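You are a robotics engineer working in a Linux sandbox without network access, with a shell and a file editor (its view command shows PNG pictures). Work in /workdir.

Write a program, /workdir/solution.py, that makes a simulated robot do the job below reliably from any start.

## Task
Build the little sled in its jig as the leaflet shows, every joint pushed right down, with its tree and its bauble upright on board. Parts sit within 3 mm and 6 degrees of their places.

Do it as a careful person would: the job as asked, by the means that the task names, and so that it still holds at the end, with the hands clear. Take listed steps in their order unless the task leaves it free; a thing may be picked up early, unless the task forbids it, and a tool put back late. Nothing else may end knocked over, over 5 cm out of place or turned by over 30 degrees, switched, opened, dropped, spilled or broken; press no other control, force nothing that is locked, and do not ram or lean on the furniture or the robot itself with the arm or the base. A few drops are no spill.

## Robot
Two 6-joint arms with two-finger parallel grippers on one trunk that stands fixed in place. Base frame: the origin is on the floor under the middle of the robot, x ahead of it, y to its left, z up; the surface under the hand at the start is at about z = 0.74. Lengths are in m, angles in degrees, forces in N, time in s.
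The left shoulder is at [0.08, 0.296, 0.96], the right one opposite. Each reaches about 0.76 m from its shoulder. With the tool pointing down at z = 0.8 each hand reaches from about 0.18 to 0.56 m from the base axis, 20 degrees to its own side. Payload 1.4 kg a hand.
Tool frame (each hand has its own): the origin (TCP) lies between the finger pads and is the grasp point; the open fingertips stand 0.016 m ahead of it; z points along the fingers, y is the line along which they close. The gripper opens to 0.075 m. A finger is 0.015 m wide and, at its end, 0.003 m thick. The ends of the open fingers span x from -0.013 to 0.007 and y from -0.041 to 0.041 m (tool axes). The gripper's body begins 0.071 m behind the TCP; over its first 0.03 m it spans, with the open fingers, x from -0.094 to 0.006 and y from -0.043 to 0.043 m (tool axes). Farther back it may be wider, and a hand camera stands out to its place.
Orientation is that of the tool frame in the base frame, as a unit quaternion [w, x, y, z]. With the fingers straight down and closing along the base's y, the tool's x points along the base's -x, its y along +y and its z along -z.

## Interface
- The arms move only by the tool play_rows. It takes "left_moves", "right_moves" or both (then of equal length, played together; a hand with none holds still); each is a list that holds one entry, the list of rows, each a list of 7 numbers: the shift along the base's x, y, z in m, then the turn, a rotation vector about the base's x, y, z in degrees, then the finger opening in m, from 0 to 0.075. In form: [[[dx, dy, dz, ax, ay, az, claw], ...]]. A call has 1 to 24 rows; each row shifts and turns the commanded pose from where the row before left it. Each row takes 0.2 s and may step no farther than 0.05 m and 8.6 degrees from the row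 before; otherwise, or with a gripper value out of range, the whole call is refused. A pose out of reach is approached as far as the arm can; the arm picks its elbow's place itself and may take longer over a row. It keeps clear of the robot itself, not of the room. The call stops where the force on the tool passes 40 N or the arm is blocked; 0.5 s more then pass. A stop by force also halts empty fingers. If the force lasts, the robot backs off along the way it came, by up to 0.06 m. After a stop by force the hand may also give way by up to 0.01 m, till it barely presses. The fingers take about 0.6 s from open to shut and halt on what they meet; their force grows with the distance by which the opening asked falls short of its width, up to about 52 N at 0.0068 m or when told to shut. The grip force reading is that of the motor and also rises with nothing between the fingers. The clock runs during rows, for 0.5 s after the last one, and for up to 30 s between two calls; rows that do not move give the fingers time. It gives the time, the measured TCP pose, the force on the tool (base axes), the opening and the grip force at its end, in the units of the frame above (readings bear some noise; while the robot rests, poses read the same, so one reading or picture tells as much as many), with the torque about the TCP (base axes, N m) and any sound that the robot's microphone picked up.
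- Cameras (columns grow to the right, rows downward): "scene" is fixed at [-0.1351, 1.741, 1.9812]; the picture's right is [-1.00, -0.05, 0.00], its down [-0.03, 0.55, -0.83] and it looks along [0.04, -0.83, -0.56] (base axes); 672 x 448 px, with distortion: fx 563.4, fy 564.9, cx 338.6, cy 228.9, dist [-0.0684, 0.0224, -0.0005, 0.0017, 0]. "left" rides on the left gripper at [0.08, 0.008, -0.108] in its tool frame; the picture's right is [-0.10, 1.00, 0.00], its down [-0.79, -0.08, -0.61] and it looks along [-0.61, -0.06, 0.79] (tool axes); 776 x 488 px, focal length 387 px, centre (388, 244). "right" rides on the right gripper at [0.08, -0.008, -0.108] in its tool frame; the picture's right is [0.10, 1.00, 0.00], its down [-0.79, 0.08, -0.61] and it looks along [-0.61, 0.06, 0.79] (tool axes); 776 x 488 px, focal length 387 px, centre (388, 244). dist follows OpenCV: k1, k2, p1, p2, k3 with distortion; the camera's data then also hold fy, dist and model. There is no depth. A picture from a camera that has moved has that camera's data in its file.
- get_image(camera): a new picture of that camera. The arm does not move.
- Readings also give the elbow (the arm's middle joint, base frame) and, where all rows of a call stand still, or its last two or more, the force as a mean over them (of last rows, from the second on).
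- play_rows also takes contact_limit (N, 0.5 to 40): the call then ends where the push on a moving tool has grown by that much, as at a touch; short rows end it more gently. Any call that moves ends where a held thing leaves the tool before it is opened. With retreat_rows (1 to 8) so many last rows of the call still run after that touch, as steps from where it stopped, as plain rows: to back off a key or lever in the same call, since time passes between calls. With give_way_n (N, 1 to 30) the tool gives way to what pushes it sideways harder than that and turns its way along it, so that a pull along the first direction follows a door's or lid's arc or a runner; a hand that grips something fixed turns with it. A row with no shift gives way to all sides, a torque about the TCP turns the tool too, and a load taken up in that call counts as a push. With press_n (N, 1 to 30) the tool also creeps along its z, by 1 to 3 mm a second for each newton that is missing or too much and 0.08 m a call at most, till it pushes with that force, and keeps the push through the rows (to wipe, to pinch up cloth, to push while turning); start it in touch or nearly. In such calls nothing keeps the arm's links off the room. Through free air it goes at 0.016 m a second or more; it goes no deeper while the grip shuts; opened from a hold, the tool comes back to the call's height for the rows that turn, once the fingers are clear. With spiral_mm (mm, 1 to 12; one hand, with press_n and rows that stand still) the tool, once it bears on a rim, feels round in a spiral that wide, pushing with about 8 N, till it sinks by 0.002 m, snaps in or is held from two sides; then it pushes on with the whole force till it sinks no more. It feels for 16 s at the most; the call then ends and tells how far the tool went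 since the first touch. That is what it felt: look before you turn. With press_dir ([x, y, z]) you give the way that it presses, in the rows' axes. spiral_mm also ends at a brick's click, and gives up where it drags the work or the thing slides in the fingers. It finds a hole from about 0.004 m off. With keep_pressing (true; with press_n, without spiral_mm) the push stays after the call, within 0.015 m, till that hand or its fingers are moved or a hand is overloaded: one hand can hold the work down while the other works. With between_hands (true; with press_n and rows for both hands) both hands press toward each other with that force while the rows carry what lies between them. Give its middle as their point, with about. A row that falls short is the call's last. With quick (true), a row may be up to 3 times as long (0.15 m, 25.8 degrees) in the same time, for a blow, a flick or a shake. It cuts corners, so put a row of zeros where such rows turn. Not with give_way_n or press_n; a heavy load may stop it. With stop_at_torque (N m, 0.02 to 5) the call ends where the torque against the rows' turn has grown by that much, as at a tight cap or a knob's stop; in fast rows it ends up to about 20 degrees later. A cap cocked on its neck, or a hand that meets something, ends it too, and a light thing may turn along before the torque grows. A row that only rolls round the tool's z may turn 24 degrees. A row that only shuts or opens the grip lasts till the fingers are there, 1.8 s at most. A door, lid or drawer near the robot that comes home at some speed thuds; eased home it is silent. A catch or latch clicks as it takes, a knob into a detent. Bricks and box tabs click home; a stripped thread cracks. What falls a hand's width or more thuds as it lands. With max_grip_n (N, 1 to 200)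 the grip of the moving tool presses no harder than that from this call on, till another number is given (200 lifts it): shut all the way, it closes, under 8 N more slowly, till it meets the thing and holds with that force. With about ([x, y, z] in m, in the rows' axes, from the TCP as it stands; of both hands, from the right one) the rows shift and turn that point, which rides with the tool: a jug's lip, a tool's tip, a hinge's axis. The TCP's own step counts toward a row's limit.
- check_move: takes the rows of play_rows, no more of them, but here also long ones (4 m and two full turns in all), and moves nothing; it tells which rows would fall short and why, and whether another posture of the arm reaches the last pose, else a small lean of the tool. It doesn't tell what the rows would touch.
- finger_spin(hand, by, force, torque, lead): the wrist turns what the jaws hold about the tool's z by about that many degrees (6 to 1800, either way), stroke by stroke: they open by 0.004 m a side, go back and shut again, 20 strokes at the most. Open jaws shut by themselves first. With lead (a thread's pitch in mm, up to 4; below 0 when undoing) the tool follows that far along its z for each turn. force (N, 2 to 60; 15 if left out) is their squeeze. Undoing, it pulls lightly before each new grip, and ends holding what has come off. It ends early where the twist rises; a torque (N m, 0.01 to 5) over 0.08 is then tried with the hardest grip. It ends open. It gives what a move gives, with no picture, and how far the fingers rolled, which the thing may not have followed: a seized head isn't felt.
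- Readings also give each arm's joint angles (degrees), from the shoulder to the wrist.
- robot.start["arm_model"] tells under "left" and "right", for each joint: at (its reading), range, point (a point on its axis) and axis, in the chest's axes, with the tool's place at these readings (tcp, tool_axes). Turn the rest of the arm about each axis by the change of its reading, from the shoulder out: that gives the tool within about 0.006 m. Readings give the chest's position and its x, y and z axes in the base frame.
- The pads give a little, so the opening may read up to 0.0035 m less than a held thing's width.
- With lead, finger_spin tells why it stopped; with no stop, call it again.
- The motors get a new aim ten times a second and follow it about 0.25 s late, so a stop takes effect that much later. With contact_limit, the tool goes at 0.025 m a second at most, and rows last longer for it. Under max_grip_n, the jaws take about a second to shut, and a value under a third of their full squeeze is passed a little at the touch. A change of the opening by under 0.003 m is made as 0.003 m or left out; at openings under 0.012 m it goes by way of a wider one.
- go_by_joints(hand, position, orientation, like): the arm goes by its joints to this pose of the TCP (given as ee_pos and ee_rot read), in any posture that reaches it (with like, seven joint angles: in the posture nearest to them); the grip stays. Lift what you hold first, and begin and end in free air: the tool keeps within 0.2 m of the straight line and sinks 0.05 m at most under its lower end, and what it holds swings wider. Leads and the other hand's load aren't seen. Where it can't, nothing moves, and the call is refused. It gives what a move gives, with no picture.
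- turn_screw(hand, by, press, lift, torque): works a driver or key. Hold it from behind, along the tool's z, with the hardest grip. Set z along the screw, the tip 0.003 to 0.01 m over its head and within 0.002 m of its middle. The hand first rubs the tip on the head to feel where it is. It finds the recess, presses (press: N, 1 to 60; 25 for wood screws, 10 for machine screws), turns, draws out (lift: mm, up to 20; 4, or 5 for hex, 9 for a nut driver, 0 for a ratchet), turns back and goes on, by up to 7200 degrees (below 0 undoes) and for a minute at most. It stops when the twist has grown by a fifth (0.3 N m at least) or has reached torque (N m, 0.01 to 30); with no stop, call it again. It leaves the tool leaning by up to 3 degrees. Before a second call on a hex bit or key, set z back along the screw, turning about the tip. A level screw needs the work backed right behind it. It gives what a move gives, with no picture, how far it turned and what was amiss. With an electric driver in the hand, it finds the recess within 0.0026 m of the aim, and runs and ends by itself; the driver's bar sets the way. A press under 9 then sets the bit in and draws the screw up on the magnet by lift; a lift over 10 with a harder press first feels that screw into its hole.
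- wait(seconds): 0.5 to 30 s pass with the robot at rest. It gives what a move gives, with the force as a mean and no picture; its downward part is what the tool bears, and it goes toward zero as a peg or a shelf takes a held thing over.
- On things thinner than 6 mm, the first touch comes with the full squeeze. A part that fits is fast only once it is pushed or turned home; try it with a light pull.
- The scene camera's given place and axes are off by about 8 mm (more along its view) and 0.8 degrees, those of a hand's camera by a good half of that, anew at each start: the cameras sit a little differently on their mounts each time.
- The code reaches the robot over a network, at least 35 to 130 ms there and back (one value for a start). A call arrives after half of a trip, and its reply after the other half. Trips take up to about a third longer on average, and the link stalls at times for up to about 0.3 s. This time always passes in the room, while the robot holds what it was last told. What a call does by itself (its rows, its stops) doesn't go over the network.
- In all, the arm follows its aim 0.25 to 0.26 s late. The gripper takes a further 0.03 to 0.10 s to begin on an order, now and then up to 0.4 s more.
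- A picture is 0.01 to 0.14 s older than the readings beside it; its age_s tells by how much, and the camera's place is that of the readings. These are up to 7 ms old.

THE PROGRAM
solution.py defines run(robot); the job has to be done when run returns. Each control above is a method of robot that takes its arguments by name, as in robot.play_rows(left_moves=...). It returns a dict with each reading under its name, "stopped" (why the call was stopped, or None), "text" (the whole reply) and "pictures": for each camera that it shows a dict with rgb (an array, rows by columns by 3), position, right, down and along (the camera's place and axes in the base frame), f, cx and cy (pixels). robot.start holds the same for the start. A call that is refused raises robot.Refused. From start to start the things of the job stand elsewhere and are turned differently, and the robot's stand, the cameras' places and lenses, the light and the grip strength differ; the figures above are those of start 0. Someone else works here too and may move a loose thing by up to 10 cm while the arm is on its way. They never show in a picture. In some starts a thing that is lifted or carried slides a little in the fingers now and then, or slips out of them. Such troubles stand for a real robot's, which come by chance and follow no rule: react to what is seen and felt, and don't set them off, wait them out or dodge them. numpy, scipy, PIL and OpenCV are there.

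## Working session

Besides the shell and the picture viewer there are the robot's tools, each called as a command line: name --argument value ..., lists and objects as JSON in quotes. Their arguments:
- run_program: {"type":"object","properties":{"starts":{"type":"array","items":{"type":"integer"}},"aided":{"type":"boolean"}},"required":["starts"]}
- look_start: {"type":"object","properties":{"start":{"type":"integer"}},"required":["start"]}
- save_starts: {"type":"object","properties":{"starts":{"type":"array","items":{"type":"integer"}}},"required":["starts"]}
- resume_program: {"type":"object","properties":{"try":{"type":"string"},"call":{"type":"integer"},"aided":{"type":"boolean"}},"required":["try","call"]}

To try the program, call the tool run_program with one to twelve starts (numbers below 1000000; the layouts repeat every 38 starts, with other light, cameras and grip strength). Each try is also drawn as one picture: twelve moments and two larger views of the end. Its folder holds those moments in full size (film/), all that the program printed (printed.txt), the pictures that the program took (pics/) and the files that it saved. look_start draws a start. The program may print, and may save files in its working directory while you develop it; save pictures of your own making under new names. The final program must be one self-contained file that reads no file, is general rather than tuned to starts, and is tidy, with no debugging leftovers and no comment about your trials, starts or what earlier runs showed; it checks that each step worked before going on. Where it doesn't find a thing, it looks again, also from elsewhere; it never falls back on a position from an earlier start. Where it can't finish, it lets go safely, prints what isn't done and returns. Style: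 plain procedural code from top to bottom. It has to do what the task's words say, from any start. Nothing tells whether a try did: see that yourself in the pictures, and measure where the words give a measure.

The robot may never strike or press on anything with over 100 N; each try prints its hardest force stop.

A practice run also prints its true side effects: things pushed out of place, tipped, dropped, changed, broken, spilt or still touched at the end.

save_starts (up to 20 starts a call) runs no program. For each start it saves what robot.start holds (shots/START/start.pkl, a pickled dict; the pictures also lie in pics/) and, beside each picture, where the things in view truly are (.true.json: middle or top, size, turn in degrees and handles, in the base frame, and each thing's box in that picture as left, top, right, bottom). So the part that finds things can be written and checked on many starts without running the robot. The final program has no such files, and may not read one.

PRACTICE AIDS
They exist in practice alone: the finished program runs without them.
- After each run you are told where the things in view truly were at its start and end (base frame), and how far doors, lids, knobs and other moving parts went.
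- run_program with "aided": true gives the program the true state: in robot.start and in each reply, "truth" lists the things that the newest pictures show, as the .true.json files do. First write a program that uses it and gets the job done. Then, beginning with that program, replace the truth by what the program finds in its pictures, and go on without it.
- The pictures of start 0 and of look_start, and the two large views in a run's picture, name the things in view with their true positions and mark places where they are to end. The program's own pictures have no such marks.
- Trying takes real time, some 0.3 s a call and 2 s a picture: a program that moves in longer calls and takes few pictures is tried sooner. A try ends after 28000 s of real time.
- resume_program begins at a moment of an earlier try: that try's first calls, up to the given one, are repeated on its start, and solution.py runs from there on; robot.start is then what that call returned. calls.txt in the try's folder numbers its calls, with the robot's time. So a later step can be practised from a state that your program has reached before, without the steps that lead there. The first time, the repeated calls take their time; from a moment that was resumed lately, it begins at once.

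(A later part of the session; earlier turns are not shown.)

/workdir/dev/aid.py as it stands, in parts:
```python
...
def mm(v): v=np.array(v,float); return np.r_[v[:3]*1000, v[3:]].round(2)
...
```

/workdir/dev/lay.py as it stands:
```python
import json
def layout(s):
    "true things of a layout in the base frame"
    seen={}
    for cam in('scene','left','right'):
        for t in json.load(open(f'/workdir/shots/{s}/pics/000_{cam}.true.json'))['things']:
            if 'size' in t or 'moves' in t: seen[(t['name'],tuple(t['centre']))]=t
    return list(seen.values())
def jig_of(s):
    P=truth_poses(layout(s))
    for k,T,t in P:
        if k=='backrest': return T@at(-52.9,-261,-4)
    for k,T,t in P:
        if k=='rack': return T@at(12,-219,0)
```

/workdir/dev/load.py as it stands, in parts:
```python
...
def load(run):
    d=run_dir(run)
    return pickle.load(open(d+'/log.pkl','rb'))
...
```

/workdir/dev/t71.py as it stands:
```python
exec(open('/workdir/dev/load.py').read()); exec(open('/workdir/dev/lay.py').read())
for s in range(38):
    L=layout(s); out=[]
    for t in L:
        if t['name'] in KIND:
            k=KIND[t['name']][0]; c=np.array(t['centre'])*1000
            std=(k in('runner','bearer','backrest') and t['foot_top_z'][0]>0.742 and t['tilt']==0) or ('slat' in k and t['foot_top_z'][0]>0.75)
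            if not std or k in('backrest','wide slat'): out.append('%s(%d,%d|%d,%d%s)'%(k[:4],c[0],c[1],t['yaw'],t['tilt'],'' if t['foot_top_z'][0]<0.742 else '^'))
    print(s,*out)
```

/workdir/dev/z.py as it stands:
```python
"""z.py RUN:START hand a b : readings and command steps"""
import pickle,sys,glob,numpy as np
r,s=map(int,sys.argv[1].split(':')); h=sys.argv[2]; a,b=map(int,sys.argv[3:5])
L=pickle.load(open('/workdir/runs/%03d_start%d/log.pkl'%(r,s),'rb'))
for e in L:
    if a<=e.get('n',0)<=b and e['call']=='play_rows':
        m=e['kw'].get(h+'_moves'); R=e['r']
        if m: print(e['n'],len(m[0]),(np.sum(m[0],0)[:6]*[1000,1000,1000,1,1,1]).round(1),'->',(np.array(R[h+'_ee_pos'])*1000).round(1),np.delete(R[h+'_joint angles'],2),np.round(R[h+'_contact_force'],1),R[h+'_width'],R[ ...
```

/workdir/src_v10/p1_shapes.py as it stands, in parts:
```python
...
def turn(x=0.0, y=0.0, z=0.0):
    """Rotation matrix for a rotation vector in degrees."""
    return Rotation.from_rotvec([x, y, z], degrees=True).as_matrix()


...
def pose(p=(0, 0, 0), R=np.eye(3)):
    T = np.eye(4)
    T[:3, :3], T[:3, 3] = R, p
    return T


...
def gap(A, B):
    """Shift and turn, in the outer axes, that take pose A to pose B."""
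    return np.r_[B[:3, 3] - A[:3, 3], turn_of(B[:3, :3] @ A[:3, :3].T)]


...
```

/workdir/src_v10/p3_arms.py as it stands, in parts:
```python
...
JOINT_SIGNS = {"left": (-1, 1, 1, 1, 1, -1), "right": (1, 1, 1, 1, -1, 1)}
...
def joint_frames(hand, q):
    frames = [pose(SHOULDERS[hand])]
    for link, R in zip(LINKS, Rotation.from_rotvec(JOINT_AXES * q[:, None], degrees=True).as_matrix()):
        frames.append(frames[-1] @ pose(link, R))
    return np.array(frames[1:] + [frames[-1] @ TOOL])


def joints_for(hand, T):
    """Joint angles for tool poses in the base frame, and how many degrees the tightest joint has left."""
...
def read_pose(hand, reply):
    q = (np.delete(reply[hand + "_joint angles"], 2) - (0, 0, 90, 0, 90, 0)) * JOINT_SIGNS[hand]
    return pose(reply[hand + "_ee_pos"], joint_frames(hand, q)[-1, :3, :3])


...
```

View /tmp/v.png

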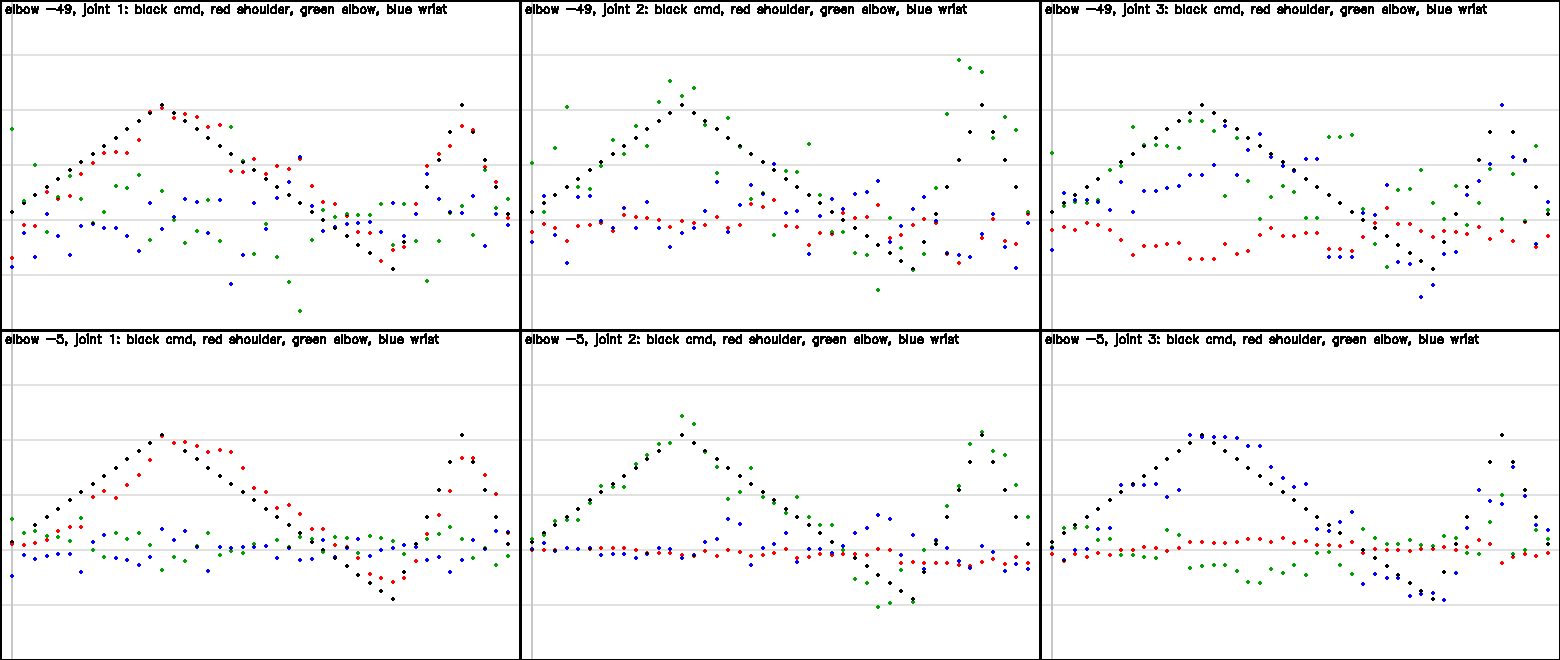

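```bash
cd /workdir && python3 - <<'E'
exec(open('/workdir/dev/load.py').read())
L=load((52,126)); hand='left'; aim=read_pose(hand,L[0]['r']); n=0
for e in L:
    if e['call'] not in('play_rows','wait'): continue
    for row in e['kw'].get(hand+'_moves',[[]])[0]: aim=pose(aim[:3,3]+row[:3],turn(*row[3:6])@aim[:3,:3])
    r=e['r']; q=(np.delete(r[hand+'_joint angles'],2)-(0,0,90,0,90,0))*JOINT_SIGNS[hand]; read=read_pose(hand,r)
    if 113<=e['n']<=140: print(e['n'],e['call'][:4],'rep',(q-joints_for(hand,aim)[0]).round(1)[1:4],'ik',(joints_for(hand,read)[0]-joints_for(hand,aim)[0]).round(1)[1:4],'read-aim',mm(gap(aim,read)).round(1),'pos-fk',((read-joint_frames(hand,q)[-1])[:3,3]*1000).round(1),np.round(r[hand+'_contact_force'],1))
print(L[115]['r']['text'])
E
```

```text
113 play rep [-0.   0.4 -0.3] ik [ 0.1  0.1 -0.1] read-aim [ 0.1  0.4 -1.4 -0.1  0.  -0.1] pos-fk [ 0.2 -0.2  0.6] [ 1.9  0.8 -0.2]
114 play rep [-0.   0.2 -0.1] ik [-0.   0.2 -0.1] read-aim [-0.1 -0.1 -1.  -0.1  0.1 -0.1] pos-fk [-0.2  0.2  0.2] [0.2 0.5 0.7]
115 play rep [-0.2  1.3 -0.7] ik [-0.2  1.2 -0.7] read-aim [-0.4 -0.3 -5.  -0.2  0.3 -0.1] pos-fk [-0.1  0.2  0.1] [1.4 2.  1.3]
116 wait rep [-0.2  1.3 -0.7] ik [-0.2  1.2 -0.7] read-aim [-0.4 -0.3 -5.  -0.2  0.3 -0.1] pos-fk [-0.1  0.2  0.1] [1.6 0.3 0.5]
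117 play rep [-0.1  0.2  0.2] ik [-0.1  0.2  0.2] read-aim [-0.8 -0.7 -1.  -0.2  0.2 -0.2] pos-fk [-0.2  0.2  0. ] [-4.8 -2.3 -2.1]
118 play rep [-0.1  0.2 -0. ] ik [-0.2  0.3 -0.1] read-aim [-0.6 -0.  -0.2 -0.1  0.  -0.1] pos-fk [-0.  -0.4  0.1] [ 0.  -0.6  0.4]
119 play rep [-0.2  0.5 -0.3] ik [-0.1  0.3 -0.2] read-aim [ 0.2 -0.4 -0.8 -0.  -0.  -0.1] pos-fk [ 0.4  0.  -0.2] [1.  0.4 0.2]
120 play rep [-0.2  0.5 -0.4] ik [-0.1  0.4 -0.4] read-aim [ 0.6 -0.2 -0.4 -0.  -0.2 -0.2] pos-fk [ 0.2  0.3 -0.3] [-0.1  0.4  1.3]
121 wait rep [-0.2  0.5 -0.4] ik [-0.1  0.4 -0.4] read-aim [ 0.6 -0.2 -0.4 -0.  -0.2 -0.2] pos-fk [ 0.2  0.3 -0.3] [-0.3  0.6  0.5]
122 play rep [-0.2  1.  -0.8] ik [-0.2  0.9 -0.7] read-aim [ 0.3 -0.3 -2.4 -0.  -0.  -0.1] pos-fk [ 0.  -0.1  0.3] [ 0.1 -0.2  0.3]
123 play rep [-0.5  1.4 -0.6] ik [-0.4  1.  -0.4] read-aim [-0.6 -1.4 -2.2 -0.2  0.2 -0.3] pos-fk [-0.2  0.7  0.8] [5.8 1.6 0.9]
124 play rep [-0.5  1.4 -0.9] ik [-0.6  1.7 -1.1] read-aim [-0.7 -0.4 -2.4 -0.1 -0.  -0.2] pos-fk [-0.4  0.3 -0.2] [ 1.7 -0.5  0.4]
125 play rep [-0.5  1.5 -0.9] ik [-0.5  1.4 -0.8] read-aim [-0.4 -0.7 -2.3 -0.1  0.  -0.2] pos-fk [-0.1  0.1  0.4] [ 1.4  0.3 -0.7]
126 wait rep [-0.5  1.5 -0.9] ik [-0.5  1.4 -0.8] read-aim [-0.4 -0.7 -2.3 -0.1  0.  -0.2] pos-fk [-0.1  0.1  0.4] [1.2 0.5 0.9]
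127 play rep [-0.5  1.5 -1.1] ik [-0.5  1.4 -1. ] read-aim [-0.1 -0.5 -1.8 -0.  -0.1 -0.2] pos-fk [-0.1  0.1  0.4] [1.2 0.  0. ]
128 play rep [-0.5  1.6 -1.2] ik [-0.4  1.3 -1.1] read-aim [ 0.  -0.  -2.   0.  -0.2 -0.1] pos-fk [-0.1  0.3  0.6] [-0.3 -0.3 -0.7]
129 play rep [-0.5  1.6 -1.4] ik [-0.4  1.3 -1.2] read-aim [ 0.5 -0.  -1.4  0.1 -0.3 -0.1] pos-fk [0.  0.1 0.7] [1.2 0.3 0. ]
130 play rep [-0.6  1.6 -1. ] ik [-0.7  1.8 -1.1] read-aim [-0.7 -0.7 -2.   0.  -0.  -0.1] pos-fk [-0.2 -0.3  0. ] [0.7 1.2 0. ]
131 wait rep [-0.6  1.6 -1. ] ik [-0.7  1.8 -1.1] read-aim [-0.7 -0.7 -2.   0.  -0.  -0.1] pos-fk [-0.2 -0.3  0. ] [ 0.5  1.7 -0.1]
132 play rep [-0.6  1.6 -1.2] ik [-0.7  1.8 -1.3] read-aim [-0.3 -0.6 -1.6  0.1 -0.2 -0.1] pos-fk [-0.2 -0.3  0. ] [0.1 0.1 0.2]
133 play rep [-0.6  1.4 -0.8] ik [-0.7  1.6 -1. ] read-aim [-0.7 -1.1 -1.2  0.  -0.  -0.1] pos-fk [-0.  -0.6 -0. ] [-1.9 -2.  -0.7]
134 play rep [-0.5  0.7 -0.3] ik [-0.4  0.4 -0.1] read-aim [-0.8 -0.7  1.9  0.1 -0.1 -0.1] pos-fk [ 0.  -0.1  0.7] [-0.7 -0.7 -0.3]
135 play rep [-0.6  1.3 -0.6] ik [-0.6  1.5 -0.8] read-aim [-0.9 -0.8 -1.8  0.   0.1 -0.1] pos-fk [ 0.2 -0.1 -0.7] [-0.7 -0.7 -0.8]
136 wait rep [-0.6  1.3 -0.6] ik [-0.6  1.4 -0.8] read-aim [-0.8 -0.8 -1.6  0.   0.1 -0.1] pos-fk [ 0.3 -0.1 -0.6] [-1.   0.6 -0.5]
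137 play rep [-0.5  0.4  0. ] ik [-0.6  0.7 -0.2] read-aim [-1.2 -0.5  1.8  0.1 -0.1 -0.1] pos-fk [-0.1  0.2 -0.7] [-1.2 -0.5 -0.1]
138 play rep [-0.3  0.1  0.2] ik [-0.3  0.   0.2] read-aim [-0.8 -0.6  2.3  0.  -0.  -0.1] pos-fk [-0.   0.   0.2] [-1.7 -0.5  0.1]
139 play rep [-0.3  0.8 -0.3] ik [-0.2  0.4 -0.1] read-aim [-0.3 -1.  -1.2 -0.1  0.2 -0.1] pos-fk [ 0.4 -0.5  0.5] [-5.9 -2.8 -2.2]
140 play rep [-0.4  0.8 -0.1] ik [-0.3  0.6 -0.1] read-aim [-0.9 -0.9 -1.2 -0.1  0.2 -0.1] pos-fk [ 0.3 -0.1 -0.1] [ 0.  -0.7  0.8]
time_s: 139.2
left_ee_pos: [0.6446, 0.5891, 1.0207]
left_ee_rot: [0.452, -0.038, 0.872, 0.187]
left_contact_force: [1.4, 2.0, 1.3]
left_torque: [-0.02, 0.0, 0.01]
left_width: 0.0751
left_finger_force: 0.0
left_joint angles: [-25.0, 49.8, 0.0, 42.3, 29.4, 89.9, -20.0]
left_elbow: [0.2609, 0.394, 1.13]
right_ee_pos: [0.2876, -0.4256, 0.9554]
right_ee_rot: [-0.003, 0.001, 1.0, -0.004]
right_contact_force: [0.7, 0.0, -0.2]
right_torque: [0.05, 0.02, -0.01]
right_width: 0.0751
right_finger_force: 0.1
right_joint angles: [-24.5, 6.2, 0.0, 103.7, 70.1, 90.6, -24.4]
right_elbow: [0.1042, -0.3199, 1.2219]
left joints allow a turn about the tool's z of: [90.0, -140.0]
chest position: [0.0001, 0.0001, 0.96]
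chest axes: [[1.0, 0.0, 0.0], [0.0, 1.0, 0.0], [0.0, 0.0, 1.0]]
```

```bash
cd /workdir && python3 dev/n.py 51 124 0 560 128 | grep -v "sled\|true\|pick\|width" | sed -n '/bearer . plan/,$p' | cut -c1-128 | awk '!/drive/ || NR%2==0' | head -75
```

```text
123 bearer 1 plan ('left', True, '2.9', '8') [52.5 3.6 66.5 -11.8 -11.8 -89.4]
140 held bearer 1 0.88 [-0.6 0.1 1.0 0.2 -0.6 -0.2]
146 over bearer 1 0.88 miss [-1.0 0.4 -2.0 0.0 0.1 0.0]
149 over bearer 1 0.87 miss [-0.3 0.1 0.7 -0.2 -0.1 0.1]
155 down [0.6 0.4 19.4 -0.2 -0.1 0.0]
157 feel [0.0 0.0 1.5] [0.3 0.4 19.1] [0.0 -0.2 -0.0] [-0.7 -0.1 -0.1] [-1.2 0.1 0.1] 0.90
160 feel [0.0 0.0 1.5] [1.6 2.5 17.5] [0.2 -0.2 0.1] [-0.8 -0.1 0.1] [-0.7 0.0 0.0] 0.90
162 drive [0.0 0.0 0.0] 1 [-1.0 2.3 17.5] [0.1 -0.1 0.1] [-0.8 -0.1 0.1] [-0.7 0.0 0.0] 0.90
168 drive [-0.4 -0.6 -3.5] 1 [-0.9 1.3 17.3] [0.1 0.2 0.1] [-0.7 -0.1 0.9] [-0.6 -0.0 1.0] 0.90
174 drive [-0.5 0.5 -7.1] 3 [-1.1 3.2 15.5] [0.4 0.6 0.2] [-0.9 0.1 -1.5] [-0.9 0.0 0.1] 0.88
180 drive [-0.5 -0.1 -9.3] 3 [-1.2 -0.7 13.8] [-0.5 0.1 0.0] [-1.1 0.1 3.5] [-0.9 0.1 3.2] 0.88
186 drive [-0.6 -2.0 -11.8] 1 [-1.2 1.8 9.9] [0.1 0.1 0.0] [-1.0 -0.0 1.3] [-0.9 0.0 1.2] 0.87
192 drive [-1.3 -0.1 -17.9] 3 [-1.2 0.1 9.8] [0.1 0.0 -0.1] [-1.0 0.1 3.5] [-1.0 -0.2 2.8] 0.86
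198 drive [-1.4 -0.1 -25.8] 3 [-1.2 0.1 9.8] [0.0 -0.2 -0.1] [-1.0 0.1 3.4] [-0.8 0.1 3.6] 0.85
204 drive [-1.8 -0.1 -28.0] 3 [-1.2 0.1 9.8] [0.0 -0.2 -0.1] [-1.0 0.1 3.5] [-0.8 0.1 3.6] 0.85
210 straighten 0 [-1.2 0.1 10.0] [0.2 0.2 -0.1] [-1.2 0.1 3.5] [-0.8 0.3 3.6] 0.86
218 bearer 2 plan ('left', False, '38.3', '22') [-174.8 -64.7 18.0 -0.0 0.0 -150.0]
234 held bearer 2 0.91 [-0.4 0.0 0.4 0.1 -0.3 -0.2]
240 over bearer 2 0.89 miss [-0.3 1.7 -1.6 0.4 0.1 -0.0]
244 down [0.2 0.5 0.5 0.2 0.2 0.2]
250 bearer 2 plan ('left', False, '21.8', '8') [-204.1 45.7 39.9 -15.7 43.1 37.9]
269 held bearer 2 0.88 [0.3 -0.2 -0.9 -0.6 0.6 -0.1]
273 over bearer 2 0.84 miss [-0.1 -0.1 -1.1 0.1 -0.1 0.0]
277 down [-0.2 -0.8 3.1 -0.2 0.7 0.3]
283 bearer 2 plan ('left', True, '1.1', '8') [-52.5 1.0 58.9 -7.8 -7.8 -89.8]
302 held bearer 2 0.85 [-0.1 -0.0 0.1 0.3 0.2 -0.1]
307 over bearer 2 0.87 miss [0.6 0.0 -0.1 0.1 -0.1 0.2]
310 down [0.1 0.7 17.7 -0.2 -0.4 0.2]
312 feel [0.0 0.0 1.5] [-0.2 0.4 17.4] [-0.2 -0.4 0.1] [-0.8 0.2 3.5] [-0.7 0.2 3.4] [1.0 1.6 0.2] 0.86
314 drive [0.0 0.0 0.0] 1 [-0.9 -1.9 17.4] [-0.2 -0.4 0.1] [-0.8 0.2 3.5] [-0.7 0.2 3.4] [1.2 1.6 0.0] 0.86
320 drive [0.5 0.4 -3.5] 1 [-0.7 -1.0 16.3] [0.0 -0.0 -0.1] [-0.7 0.2 3.3] [-0.7 0.1 3.1] [0.7 2.0 -0.0] 0.86
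326 drive [0.9 -0.2 -7.1] 3 [-0.5 -1.2 15.2] [-0.5 0.2 -0.2] [-0.6 0.1 3.6] [-0.5 0.0 3.5] [0.4 1.8 0.1] 0.86
332 drive [1.1 -1.7 -9.3] 1 [-0.2 0.8 11.8] [-0.1 0.1 0.0] [-0.4 -0.1 1.9] [-0.4 -0.1 1.6] [0.7 2.8 -0.0] 0.83
338 drive [0.8 2.1 -11.8] 1 [-0.1 -4.2 4.5] [-0.8 -0.0 -0.1] [-0.2 0.5 6.6] [0.2 0.5 1.6] [0.5 0.4 -0.1] 0.82
344 drive [1.0 2.1 -17.9] 3 [-0.0 -4.0 3.9] [-0.5 -0.1 -0.1] [-0.1 0.5 6.4] [0.3 0.4 0.8] [-2.2 -0.2 -0.7] 0.81
350 drive [1.1 2.1 -25.8] 3 [0.1 -3.7 2.8] [-0.0 -0.2 -0.1] [-0.0 0.2 5.9] [0.3 -0.1 5.1] [-4.1 -0.9 -0.4] 0.82
356 drive [1.4 2.1 -28.0] 3 [-0.0 -2.9 1.2] [0.2 -0.4 -0.1] [-0.1 0.1 4.6] [0.1 -0.1 5.0] [-4.0 0.1 -0.2] 0.84
362 drive [1.6 2.1 -28.0] 3 [0.0 -2.5 0.2] [0.1 -0.4 -0.1] [-0.0 -0.0 3.9] [0.1 -0.1 4.2] [-3.2 0.1 0.8] 0.84
368 drive [1.4 1.7 -28.0] 3 [0.1 -2.2 -0.0] [-0.1 -0.2 -0.1] [0.0 -0.0 3.4] [0.1 -0.2 3.7] [-0.9 0.5 1.4] 0.83
371 straighten 0 [0.2 -2.1 0.4] [-0.3 -0.2 -0.1] [0.0 0.3 3.3] [0.1 0.0 3.5] [-2.2 0.7 -0.5] 0.80
374 straighten 0.943 [0.2 -2.2 0.4] [-0.2 -0.1 -0.1] [0.0 0.3 3.4] [0.1 0.1 3.6] [-2.8 0.8 -0.5] 0.81
377 straighten 1.9 [0.2 -2.0 0.6] [-0.4 -0.2 -0.1] [0.1 0.3 3.2] [0.1 0.1 3.4] [-3.4 0.8 -0.5] 0.79
380 straighten 2.8 [0.1 -2.0 0.5] [-0.3 -0.2 -0.1] [0.0 0.3 3.2] [0.1 0.0 3.4] [-3.6 0.8 -0.4] 0.80
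383 straighten 3.71 [0.1 -2.0 0.5] [-0.3 -0.1 -0.1] [0.0 0.3 3.2] [0.1 0.1 3.4] [-4.0 0.6 -0.2] 0.79
386 straighten 4.62 [0.1 -2.0 0.5] [-0.3 -0.1 -0.1] [0.0 0.3 3.2] [0.1 0.0 3.4] [-4.1 0.6 0.0] 0.80
389 straighten 5.52 [0.1 -1.9 0.6] [-0.4 -0.2 -0.1] [-0.0 0.3 3.1] [0.1 0.0 3.3] [-4.0 0.6 -0.0] 0.80
392 straighten 6 [0.1 -2.0 0.5] [-0.3 -0.1 -0.1] [0.0 0.3 3.2] [0.1 0.1 3.4] [-4.1 0.6 -0.1] 0.79
395 straighten 6 [0.2 -2.0 0.5] [-0.3 -0.1 -0.1] [0.0 0.3 3.2] [0.1 0.1 3.4] [-4.2 0.6 -0.2] 0.79
403 FAULT ['bearer 1'] []
409 FAULT ['bearer 1'] []
409 guess bearer 1 1.22
409 bearer 1 again ('left', '1.4')
423 drive [0.0 0.0 0.0] 1 [-0.5 0.2 10.1] [-0.1 -4.3 -0.1] [0.0 0.1 3.3] [0.1 0.1 3.6] [0.2 -2.0 0.6] 0.82
429 drive [0.4 0.0 -3.5] 1 [-0.2 -0.2 10.3] [0.4 0.2 -0.1] [-0.1 0.1 3.7] [0.1 0.3 3.9] [0.1 -2.2 0.5] 0.83
435 drive [0.6 -0.0 -7.1] 3 [-0.2 -0.1 10.0] [0.2 0.1 0.0] [0.0 0.1 3.6] [0.1 0.1 3.8] [0.2 -2.1 0.4] 0.83
441 drive [0.7 -0.1 -11.8] 3 [-0.2 -0.3 9.6] [0.1 0.0 -0.1] [0.1 0.1 3.9] [0.1 0.1 3.9] [0.2 -2.2 0.3] 0.83
447 drive [0.8 0.1 -17.9] 3 [-0.2 0.2 9.6] [-0.0 -0.0 0.0] [0.1 0.1 3.2] [0.1 -0.0 3.2] [0.2 -1.9 0.7] 0.83
453 drive [1.0 0.1 -25.8] 3 [-0.1 -0.1 9.5] [-0.1 0.0 -0.0] [0.1 0.0 3.6] [0.2 -0.1 3.7] [0.2 -2.1 0.3] 0.83
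459 drive [1.5 -0.2 -28.0] 3 [-0.1 -0.2 9.5] [0.0 -0.1 -0.1] [0.1 -0.0 3.8] [0.1 -0.1 3.8] [0.2 -2.2 0.2] 0.81
465 straighten 0 [-0.5 -0.0 10.0] [0.1 -0.1 -0.0] [-0.1 0.2 3.7] [-0.1 0.2 3.7] [-0.1 -2.1 0.5] 0.84
477 FAULT [] ['bearer 1']
477 bearer 1 again ('left', '1.6')
496 drive [0.3 0.3 -2.0] 1 [-0.8 -0.1 9.5] [-0.1 -0.4 -0.1] [-0.7 0.5 3.4] [-0.4 0.1 3.5] [-0.4 -2.0 0.6] 0.85
502 drive [0.9 -0.0 -5.2] 3 [-0.4 -0.0 9.8] [0.1 0.0 0.1] [-0.3 0.1 3.7] [-0.1 0.1 3.8] [-0.1 -2.1 0.4] 0.86
508 drive [0.8 -0.1 -9.3] 3 [-0.2 -0.0 9.7] [-0.0 -0.2 0.0] [-0.1 0.1 3.6] [0.0 0.0 3.7] [0.1 -2.1 0.3] 0.86
514 drive [0.5 -0.6 -14.6] 3 [-0.1 -0.1 9.7] [0.1 -0.0 -0.0] [0.1 0.0 3.7] [0.2 0.0 3.7] [0.2 -2.2 0.3] 0.84
520 drive [1.0 -0.4 -21.6] 3 [-0.0 -0.1 9.6] [0.0 -0.1 -0.1] [0.1 -0.0 3.7] [0.2 -0.2 2.9] [0.2 -2.1 0.3] 0.82
526 drive [1.2 -0.2 -28.0] 3 [-0.0 -0.1 9.5] [0.0 0.1 -0.0] [0.1 -0.1 3.7] [0.2 -0.1 3.9] [0.2 -2.1 0.2] 0.82
532 drive [0.5 -0.8 -28.0] 3 [-0.1 -0.2 9.6] [0.0 0.1 0.0] [0.1 -0.1 3.8] [0.1 -0.1 3.9] [0.1 -2.2 0.2] 0.82
535 straighten 0 [-0.2 -0.2 10.0] [0.1 -0.1 -0.0] [0.0 0.1 3.9] [0.1 0.3 3.9] [0.0 -2.2 0.5] 0.82
548 FAULT [] ['bearer 1']
548 wide slat plan ('left', True, '2.6', '32') [-2.6 0.0 72.7 0.0 -15.0 0.0]
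```

```bash
cd /workdir && python3 dev/t71.py 2>/dev/null | cut -c1-60 | head -5; for s in 128 150; do python3 dev/n.py 51 $s 0 9999 2000 | sed -n '/backrest plan/,/tow bar plan/p' | sed 's/^\([0-9]*\) sled .*\(bt(.*\)$/\1 sled \2/; s/^\([0-9]*\) true .*\(bt([^)]*)\).*$/\1 true \2/' | grep -v "pick\|width" | awk '!/drive|feel/ || NR%3==0' | cut -c1-85 | head -34; done
```

```text
0 bear(328,129|-152,0) bear(649,284|66,0) back(524,376|-87,0
1 bear(539,221|-65,0) bear(230,100|26,0) back(421,334|-85,0^
2 bear(263,197|-107,0) back(492,362|-89,0^) wide(330,-90|-98
3 bear(313,247|91,0) back(539,305|-94,0^) wide(379,-165|-103
4 bear(465,417|-147,0) bear(668,224|-82,0) back(552,334|-82,
658 backrest plan ('left', False, '38.1', '8') [-187.9 7.9 70.0 -3.9 -3.9 -89.9]
682 held backrest 0.91 [1.1 0.0 -1.9 0.1 0.9 0.0]
686 over backrest 0.93 miss [1.6 2.8 -1.4 0.6 -0.1 0.3]
691 over backrest 0.93 miss [-0.8 -1.0 0.6 -0.1 0.4 0.0]
695 down [-0.2 -0.7 0.7 -0.2 -0.3 -0.3]
701 backrest plan ('left', True, '20.7', '8') [70.8 4.6 103.2 -27.5 -51.3 -90.1]
717 held backrest 0.90 [0.1 -0.1 -0.0 0.0 0.5 0.0]
723 over backrest 0.90 miss [2.2 -0.0 1.2 -0.2 -0.2 -0.2]
731 over backrest 0.89 miss [-1.4 1.2 -0.5 0.3 0.6 -0.3]
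735 over backrest 0.88 miss [0.1 0.9 0.5 0.2 0.1 -0.3]
737 down [2.3 -0.2 27.2 0.1 -0.4 -0.4]
739 feel [0.0 0.0 1.5] [2.3 0.3 25.9] [0.2 -0.3 -0.3] [0.1 -0.2 0.8] [0.1 -0.2 1.0] [
747 drive [0.5 -0.0 -2.0] 1 [-1.4 -0.1 16.9] [0.5 0.3 0.2] [-0.7 0.1 0.6] [-0.8 0.2 1
756 drive [1.3 -0.0 -7.1] 3 [-0.7 0.3 16.6] [0.5 0.2 -0.1] [-0.0 0.3 0.3] [-0.3 0.4 0
765 drive [1.4 -0.3 -14.6] 3 [-0.6 0.4 15.8] [-0.0 -0.2 0.3] [0.2 0.7 0.4] [0.1 0.8 1
774 drive [-0.5 -0.1 -21.6] 3 [0.3 0.4 12.7] [-0.0 -0.4 0.4] [0.2 0.8 0.7] [-0.1 1.1 
784 straighten 0 [4.6 2.5 15.6] [1.4 0.5 0.5] [0.9 1.0 -0.5] [1.2 1.1 -0.0] [-0.2 0.7
787 straighten -1 [0.8 0.2 12.7] [0.2 0.2 0.3] [0.2 0.2 0.8] [0.2 0.3 1.2] [0.1 0.0 0
795 sled bt(-1.2 3.6 -1.2 -0.3 -1.1 -0.6|0.4)
795 true bt(-11.4 -2.0 14.0|18)
795 FAULT ['backrest'] ['narrow slat 1']
802 sled bt(-4.3 0.2 -0.1 0.6 -0.1 0.3|0.3)
802 true bt(-12.4 -2.0 10.0|21)
802 FAULT ['backrest'] ['narrow slat 1']
802 guess backrest 0.901
829 guess backrest 0.621
829 backrest again None
835 sled bt(-6.6 -1.2 -0.1 0.7 -1.0 -0.1|0.3)
835 true bt(-12.4 -2.0 10.0|21)
835 FAULT ['backrest'] ['narrow slat 1']
835 guess backrest 0.681
862 guess backrest 0.61
862 backrest again None
868 sled bt(-7.9 -1.7 -0.7 0.1 -0.8 0.3|0.3)
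816 backrest plan ('left', True, '12.9', '8') [75.0 0.5 106.5 -13.3 -5.5 89.1]
835 held backrest 0.91 [1.1 -0.0 -0.6 0.2 -0.6 0.4]
840 over backrest 0.93 miss [-0.7 -0.1 -2.2 0.1 0.4 -0.2]
843 over backrest 0.90 miss [0.2 -0.2 -0.2 0.0 0.3 -0.2]
845 down [-0.0 0.4 17.1 0.2 0.5 -0.1]
847 feel [0.0 0.0 1.5] [-0.8 0.4 17.2] [0.2 0.5 -0.1] [0.5 -0.2 0.9] [0.6 -0.1 0.9] [
855 drive [-0.2 0.0 -2.0] 1 [0.3 -0.2 14.5] [0.1 -0.1 -0.1] [0.6 0.0 0.9] [0.7 0.1 1.
864 drive [-0.9 -0.1 -7.1] 3 [0.4 0.1 14.1] [-0.1 0.0 -0.1] [0.5 0.2 1.0] [0.7 0.3 1.
873 drive [-1.4 -0.2 -14.6] 3 [0.3 0.5 12.6] [-0.3 -0.1 -0.3] [0.2 0.8 1.1] [0.3 1.0 
882 drive [-1.1 -0.4 -21.6] 1 [1.1 0.7 8.0] [0.1 0.2 -0.1] [-0.0 1.3 1.2] [0.2 1.5 2.
891 drive [-3.4 -0.7 -28.0] 3 [1.6 1.0 4.0] [0.1 0.4 -0.0] [-0.3 1.6 1.2] [-0.1 1.8 2
900 straighten 0 [1.3 1.0 4.4] [0.1 -0.0 -0.0] [-0.6 1.6 1.4] [-0.4 1.8 2.9] [-0.6 1.
903 straighten -0.604 [1.3 0.9 4.5] [0.1 -0.1 -0.0] [-0.6 1.5 1.4] [-0.4 1.7 2.9] [-0
906 straighten -1.17 [1.3 0.8 4.5] [0.1 0.0 -0.1] [-0.5 1.4 1.3] [-0.4 1.6 2.8] [-0.4
909 straighten -1.71 [1.4 0.8 4.5] [0.1 -0.0 -0.1] [-0.5 1.4 1.3] [-0.4 1.5 2.8] [-0.
912 straighten -2.26 [1.4 0.7 4.5] [0.1 -0.3 -0.1] [-0.5 1.3 1.3] [-0.4 1.5 2.8] [-0.
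915 straighten -2.78 [1.4 0.7 4.5] [0.1 -0.1 -0.1] [-0.5 1.3 1.3] [-0.3 1.5 2.7] [-0.
918 straighten -3.29 [1.5 0.6 4.4] [0.1 -0.1 -0.2] [-0.5 1.3 1.3] [-0.3 1.4 2.7] [-0.
926 sled bt(1.9 3.1 0.7 -0.8 -0.9 0.6|0.3)
926 true bt(-17.0 -8.2 5.0|12)
926 FAULT ['backrest'] ['wide slat', 'narrow slat 2']
933 sled bt(-3.7 1.0 -1.0 0.7 -3.9 -0.1|0.6)
933 true bt(-17.0 -8.2 5.0|12)
933 FAULT [] ['wide slat', 'narrow slat 2', 'backrest']
933 wide slat again ('left', '2.7')
952 drive [0.2 -0.0 -2.0] 1 [-0.7 -0.3 1.9] [-0.7 0.2 -0.3] [-0.4 0.1 2.3] [-0.1 -0.3
961 drive [0.8 0.4 -7.1] 1 [-0.6 -0.5 1.7] [-0.3 0.3 -0.1] [-0.1 -0.2 1.9] [0.1 -0.6 
970 drive [1.3 0.4 -14.6] 1 [-0.3 -0.6 0.9] [-0.4 0.7 0.0] [0.2 -0.4 1.5] [0.1 -0.8 0
979 drive [1.1 0.5 -22.0] 1 [-0.0 -0.6 0.7] [-0.5 0.7 0.1] [0.5 -0.5 1.2] [0.2 -1.2 1
982 straighten 0 [-0.2 -0.7 1.0] [-0.3 0.6 0.0] [0.2 -0.5 1.6] [0.3 -0.9 1.1] [-7.5 -
985 straighten 0.524 [-0.2 -0.7 1.1] [-0.4 0.4 0.0] [0.2 -0.5 1.5] [0.2 -0.9 1.0] [-7
997 sled bt(-6.6 -0.8 0.2 0.6 -1.5 -0.7|0.5) wt(-0.0 -0.4 0.9 -0.7 0.4 -0.2|0.9)
997 true bt(-17.0 -10.2 6.0|12)
997 FAULT ['backrest'] ['narrow slat 2']
```

```bash
cd /workdir && python3 dev/z.py 51:128 left 765 792 | cut -c1-260; python3 - <<'E'
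import glob,json,collections,pickle,numpy as np
exec(open('/workdir/dev/t71.py').read().split('\n')[0])
E
sed -n 1,30p dev/t71.py | cut -c1-200; cat dev/plan.py | cut -c1-220
```

```text
766 6 [-11.1   8.8 -19.7   2.5   2.9   0.4] -> [637.4  81.4 854.2] [ 12.5  67.3  38.1  45.4  45.  -71. ] [-0.9  0.  14.4] 0.007  
769 3 [-36.9  -3.7  -8.3   0.    9.4   0.9] -> [633.9  80.  851.6] [ 12.7  67.1  39.   45.3  44.9 -70.9] [ 3.1  0.1 16.9] 0.007  
772 6 [ -6.5  11.4 -18.8   3.1   1.6  -0. ] -> [635.   81.2 849.8] [ 12.6  68.6  36.3  47.2  44.9 -71. ] [ 1.   0.3 18.4] 0.007  
775 7 [-42.6   7.8 -18.9   3.4  10.3   0.2] -> [632.1  81.5 845.7] [ 12.6  68.   38.3  46.2  44.9 -71. ] [ 2.1  0.1 21.3] 0.0073  
778 6 [ 17.    6.2 -11.4   1.1  -4.3  -1.3] -> [633.4  82.3 841. ] [ 12.6  70.3  34.5  48.7  45.  -71.2] [-0.9  0.2 23.5] 0.0073  
781 5 [-74.9  -8.8  12.8   1.7  19.4   2.8] -> [638.9  80.5 855.8] [ 12.4  69.   34.6  47.4  44.1 -71.4] [-11.6   4.9   6.7] 0.007 stopped in row 5 (left hand): the arm was blocked; the commanded pose is now the measured one 
782 2 [ -6.6   2.1 -16.2   2.8   2.2   0. ] -> [643.3  78.8 864. ] [ 12.7  71.2  28.3  51.1  45.4 -71.4] [3.2 0.1 6.1] 0.007  
785 2 [-2.1 -8.2 12.8 -2.2 -0.8 -0.6] -> [639.9  77.1 861.7] [ 12.9  68.5  34.2  47.6  45.2 -71.1] [-1.   2.2  2.8] 0.007  
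788 5 [ 9.7  2.7  9.3  0.1 -2.   0.8] -> [641.9  78.  863.8] [ 12.9  69.7  31.4  49.3  45.5 -71. ] [-1.4  1.   2.1] 0.007  
789 4 [0. 0. 0. 0. 0. 0.] -> [638.7  78.7 855.7] [ 12.9  70.2  31.7  49.6  45.5 -70.7] [1.5 0.9 1.2] 0.019  
790 2 [-1.2 -0.   4.9  0.1  0.2 -0.1] -> [637.3  78.1 854.6] [ 12.9  69.4  33.5  48.5  45.5 -70.7] [ 2.3 -0.2 -0.2] 0.0192  
791 3 [-11.2   1.8  32.2   0.4   1.4   0.6] -> [627.8  80.7 880.4] [ 13.2  66.7  32.1  53.9  46.9 -70.4] [ 4.  -0.4 -0.5] 0.0192  
exec(open('/workdir/dev/load.py').read()); exec(open('/workdir/dev/lay.py').read())
for s in range(38):
    L=layout(s); out=[]
    for t in L:
        if t['name'] in KIND:
            k=KIND[t['name']][0]; c=np.array(t['centre'])*1000
            std=(k in('runner','bearer','backrest') and t['foot_top_z'][0]>0.742 and t['tilt']==0) or ('slat' in k and t['foot_top_z'][0]>0.75)
            if not std or k in('backrest','wide slat'): out.append('%s(%d,%d|%d,%d%s)'%(k[:4],c[0],c[1],t['yaw'],t['tilt'],'' if t['foot_top_z'][0]<0.742 else '^'))
    print(s,*out)
exec(open('/workdir/dev/load.py').read())
def surveyed(run):
    L=load(run); notes=open(run_dir(run)+'/notes.txt').read().splitlines()
    n=int([l for l in notes if 'survey' in l][0].split()[0])
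    restore_snap(L,n+8 if any(e.get('n')==n+9 for e in L) else None); STATE['built']={}
    for a in ARMS.values(): a['holds']=None
    for t in THINGS.values(): t['hand']=None
    STATE['views']=old_views(run); STATE['covered']=covered_ground(STATE['views'])
def simulate(verbose=False):
    out=[]
    for name in hemmed_in():
        kind=THINGS[name]['kind']; m=plan_move(name,goals_for(kind,dict(STEPS)[kind]),0,False)
        out.append('ASIDE %s %s'%(name,m and '%s%.0f'%(m['hand'][0],m['cost'])))
        if m: THINGS[name]['T']=m['to']
    for kind,place in STEPS:
        left=[n for n in names_of(kind) if n not in STATE['built'] and n in THINGS]
        if not left: out.append(kind[:4]+':MISSING'); add_thing([n for n in names_of(kind) if n not in THINGS][0],kind,place,STILL); STATE['built'][[n for n in names_of(kind) if n not in STATE['built']][0]]=place; contin
        left.sort(key=lambda n:norm(THINGS[n]['T'][:3,3]-place[:3,3])); name=left[0]; s=kind[:4]+':'
        for i in range(4):
            m=plan_move(name,goals_for(kind,place),0)
            if not m: s+='NONE'; break
            s+='%s%.0f'%(m['hand'][0],m['cost']); THINGS[name]['T']=m['to']
            if verbose: print(name,m['hand'],m['cost'],mm(twist_of(inv(STATE['base'])@m['from']@m['grasp']@pose(R=DOWNWARD))),mm(twist_of(inv(STATE['base'])@m['to']@m['grasp']@pose(R=DOWNWARD))),m['width'])
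            if m['final']:
                a=np.degrees(np.arccos(min(1,m['to'][:3,2]@place[:3,2])))
                if kind=='backrest' and a>1: s+='t%.0f'%a
                break
        THINGS[name]['T']=nearest_twin(kind,place,THINGS[name]['T']); STATE['built'][name]=place; out.append(s)
    return out
if __name__=='__main__' and len(sys.argv)>1:
    for a in sys.argv[1:]:
        run=tuple(map(int,a.split(':'))); t0=time.time(); surveyed(run)
        print(a,"L%d"%(run[1]%38),mm(twist_of(inv(STATE["base"])))[[0,1,5]].round(),*simulate(len(sys.argv)==2),'%.0fs'%(time.time()-t0),'%dMB'%(__import__('resource').getrusage(0).ru_maxrss/1024),flush=True)
```

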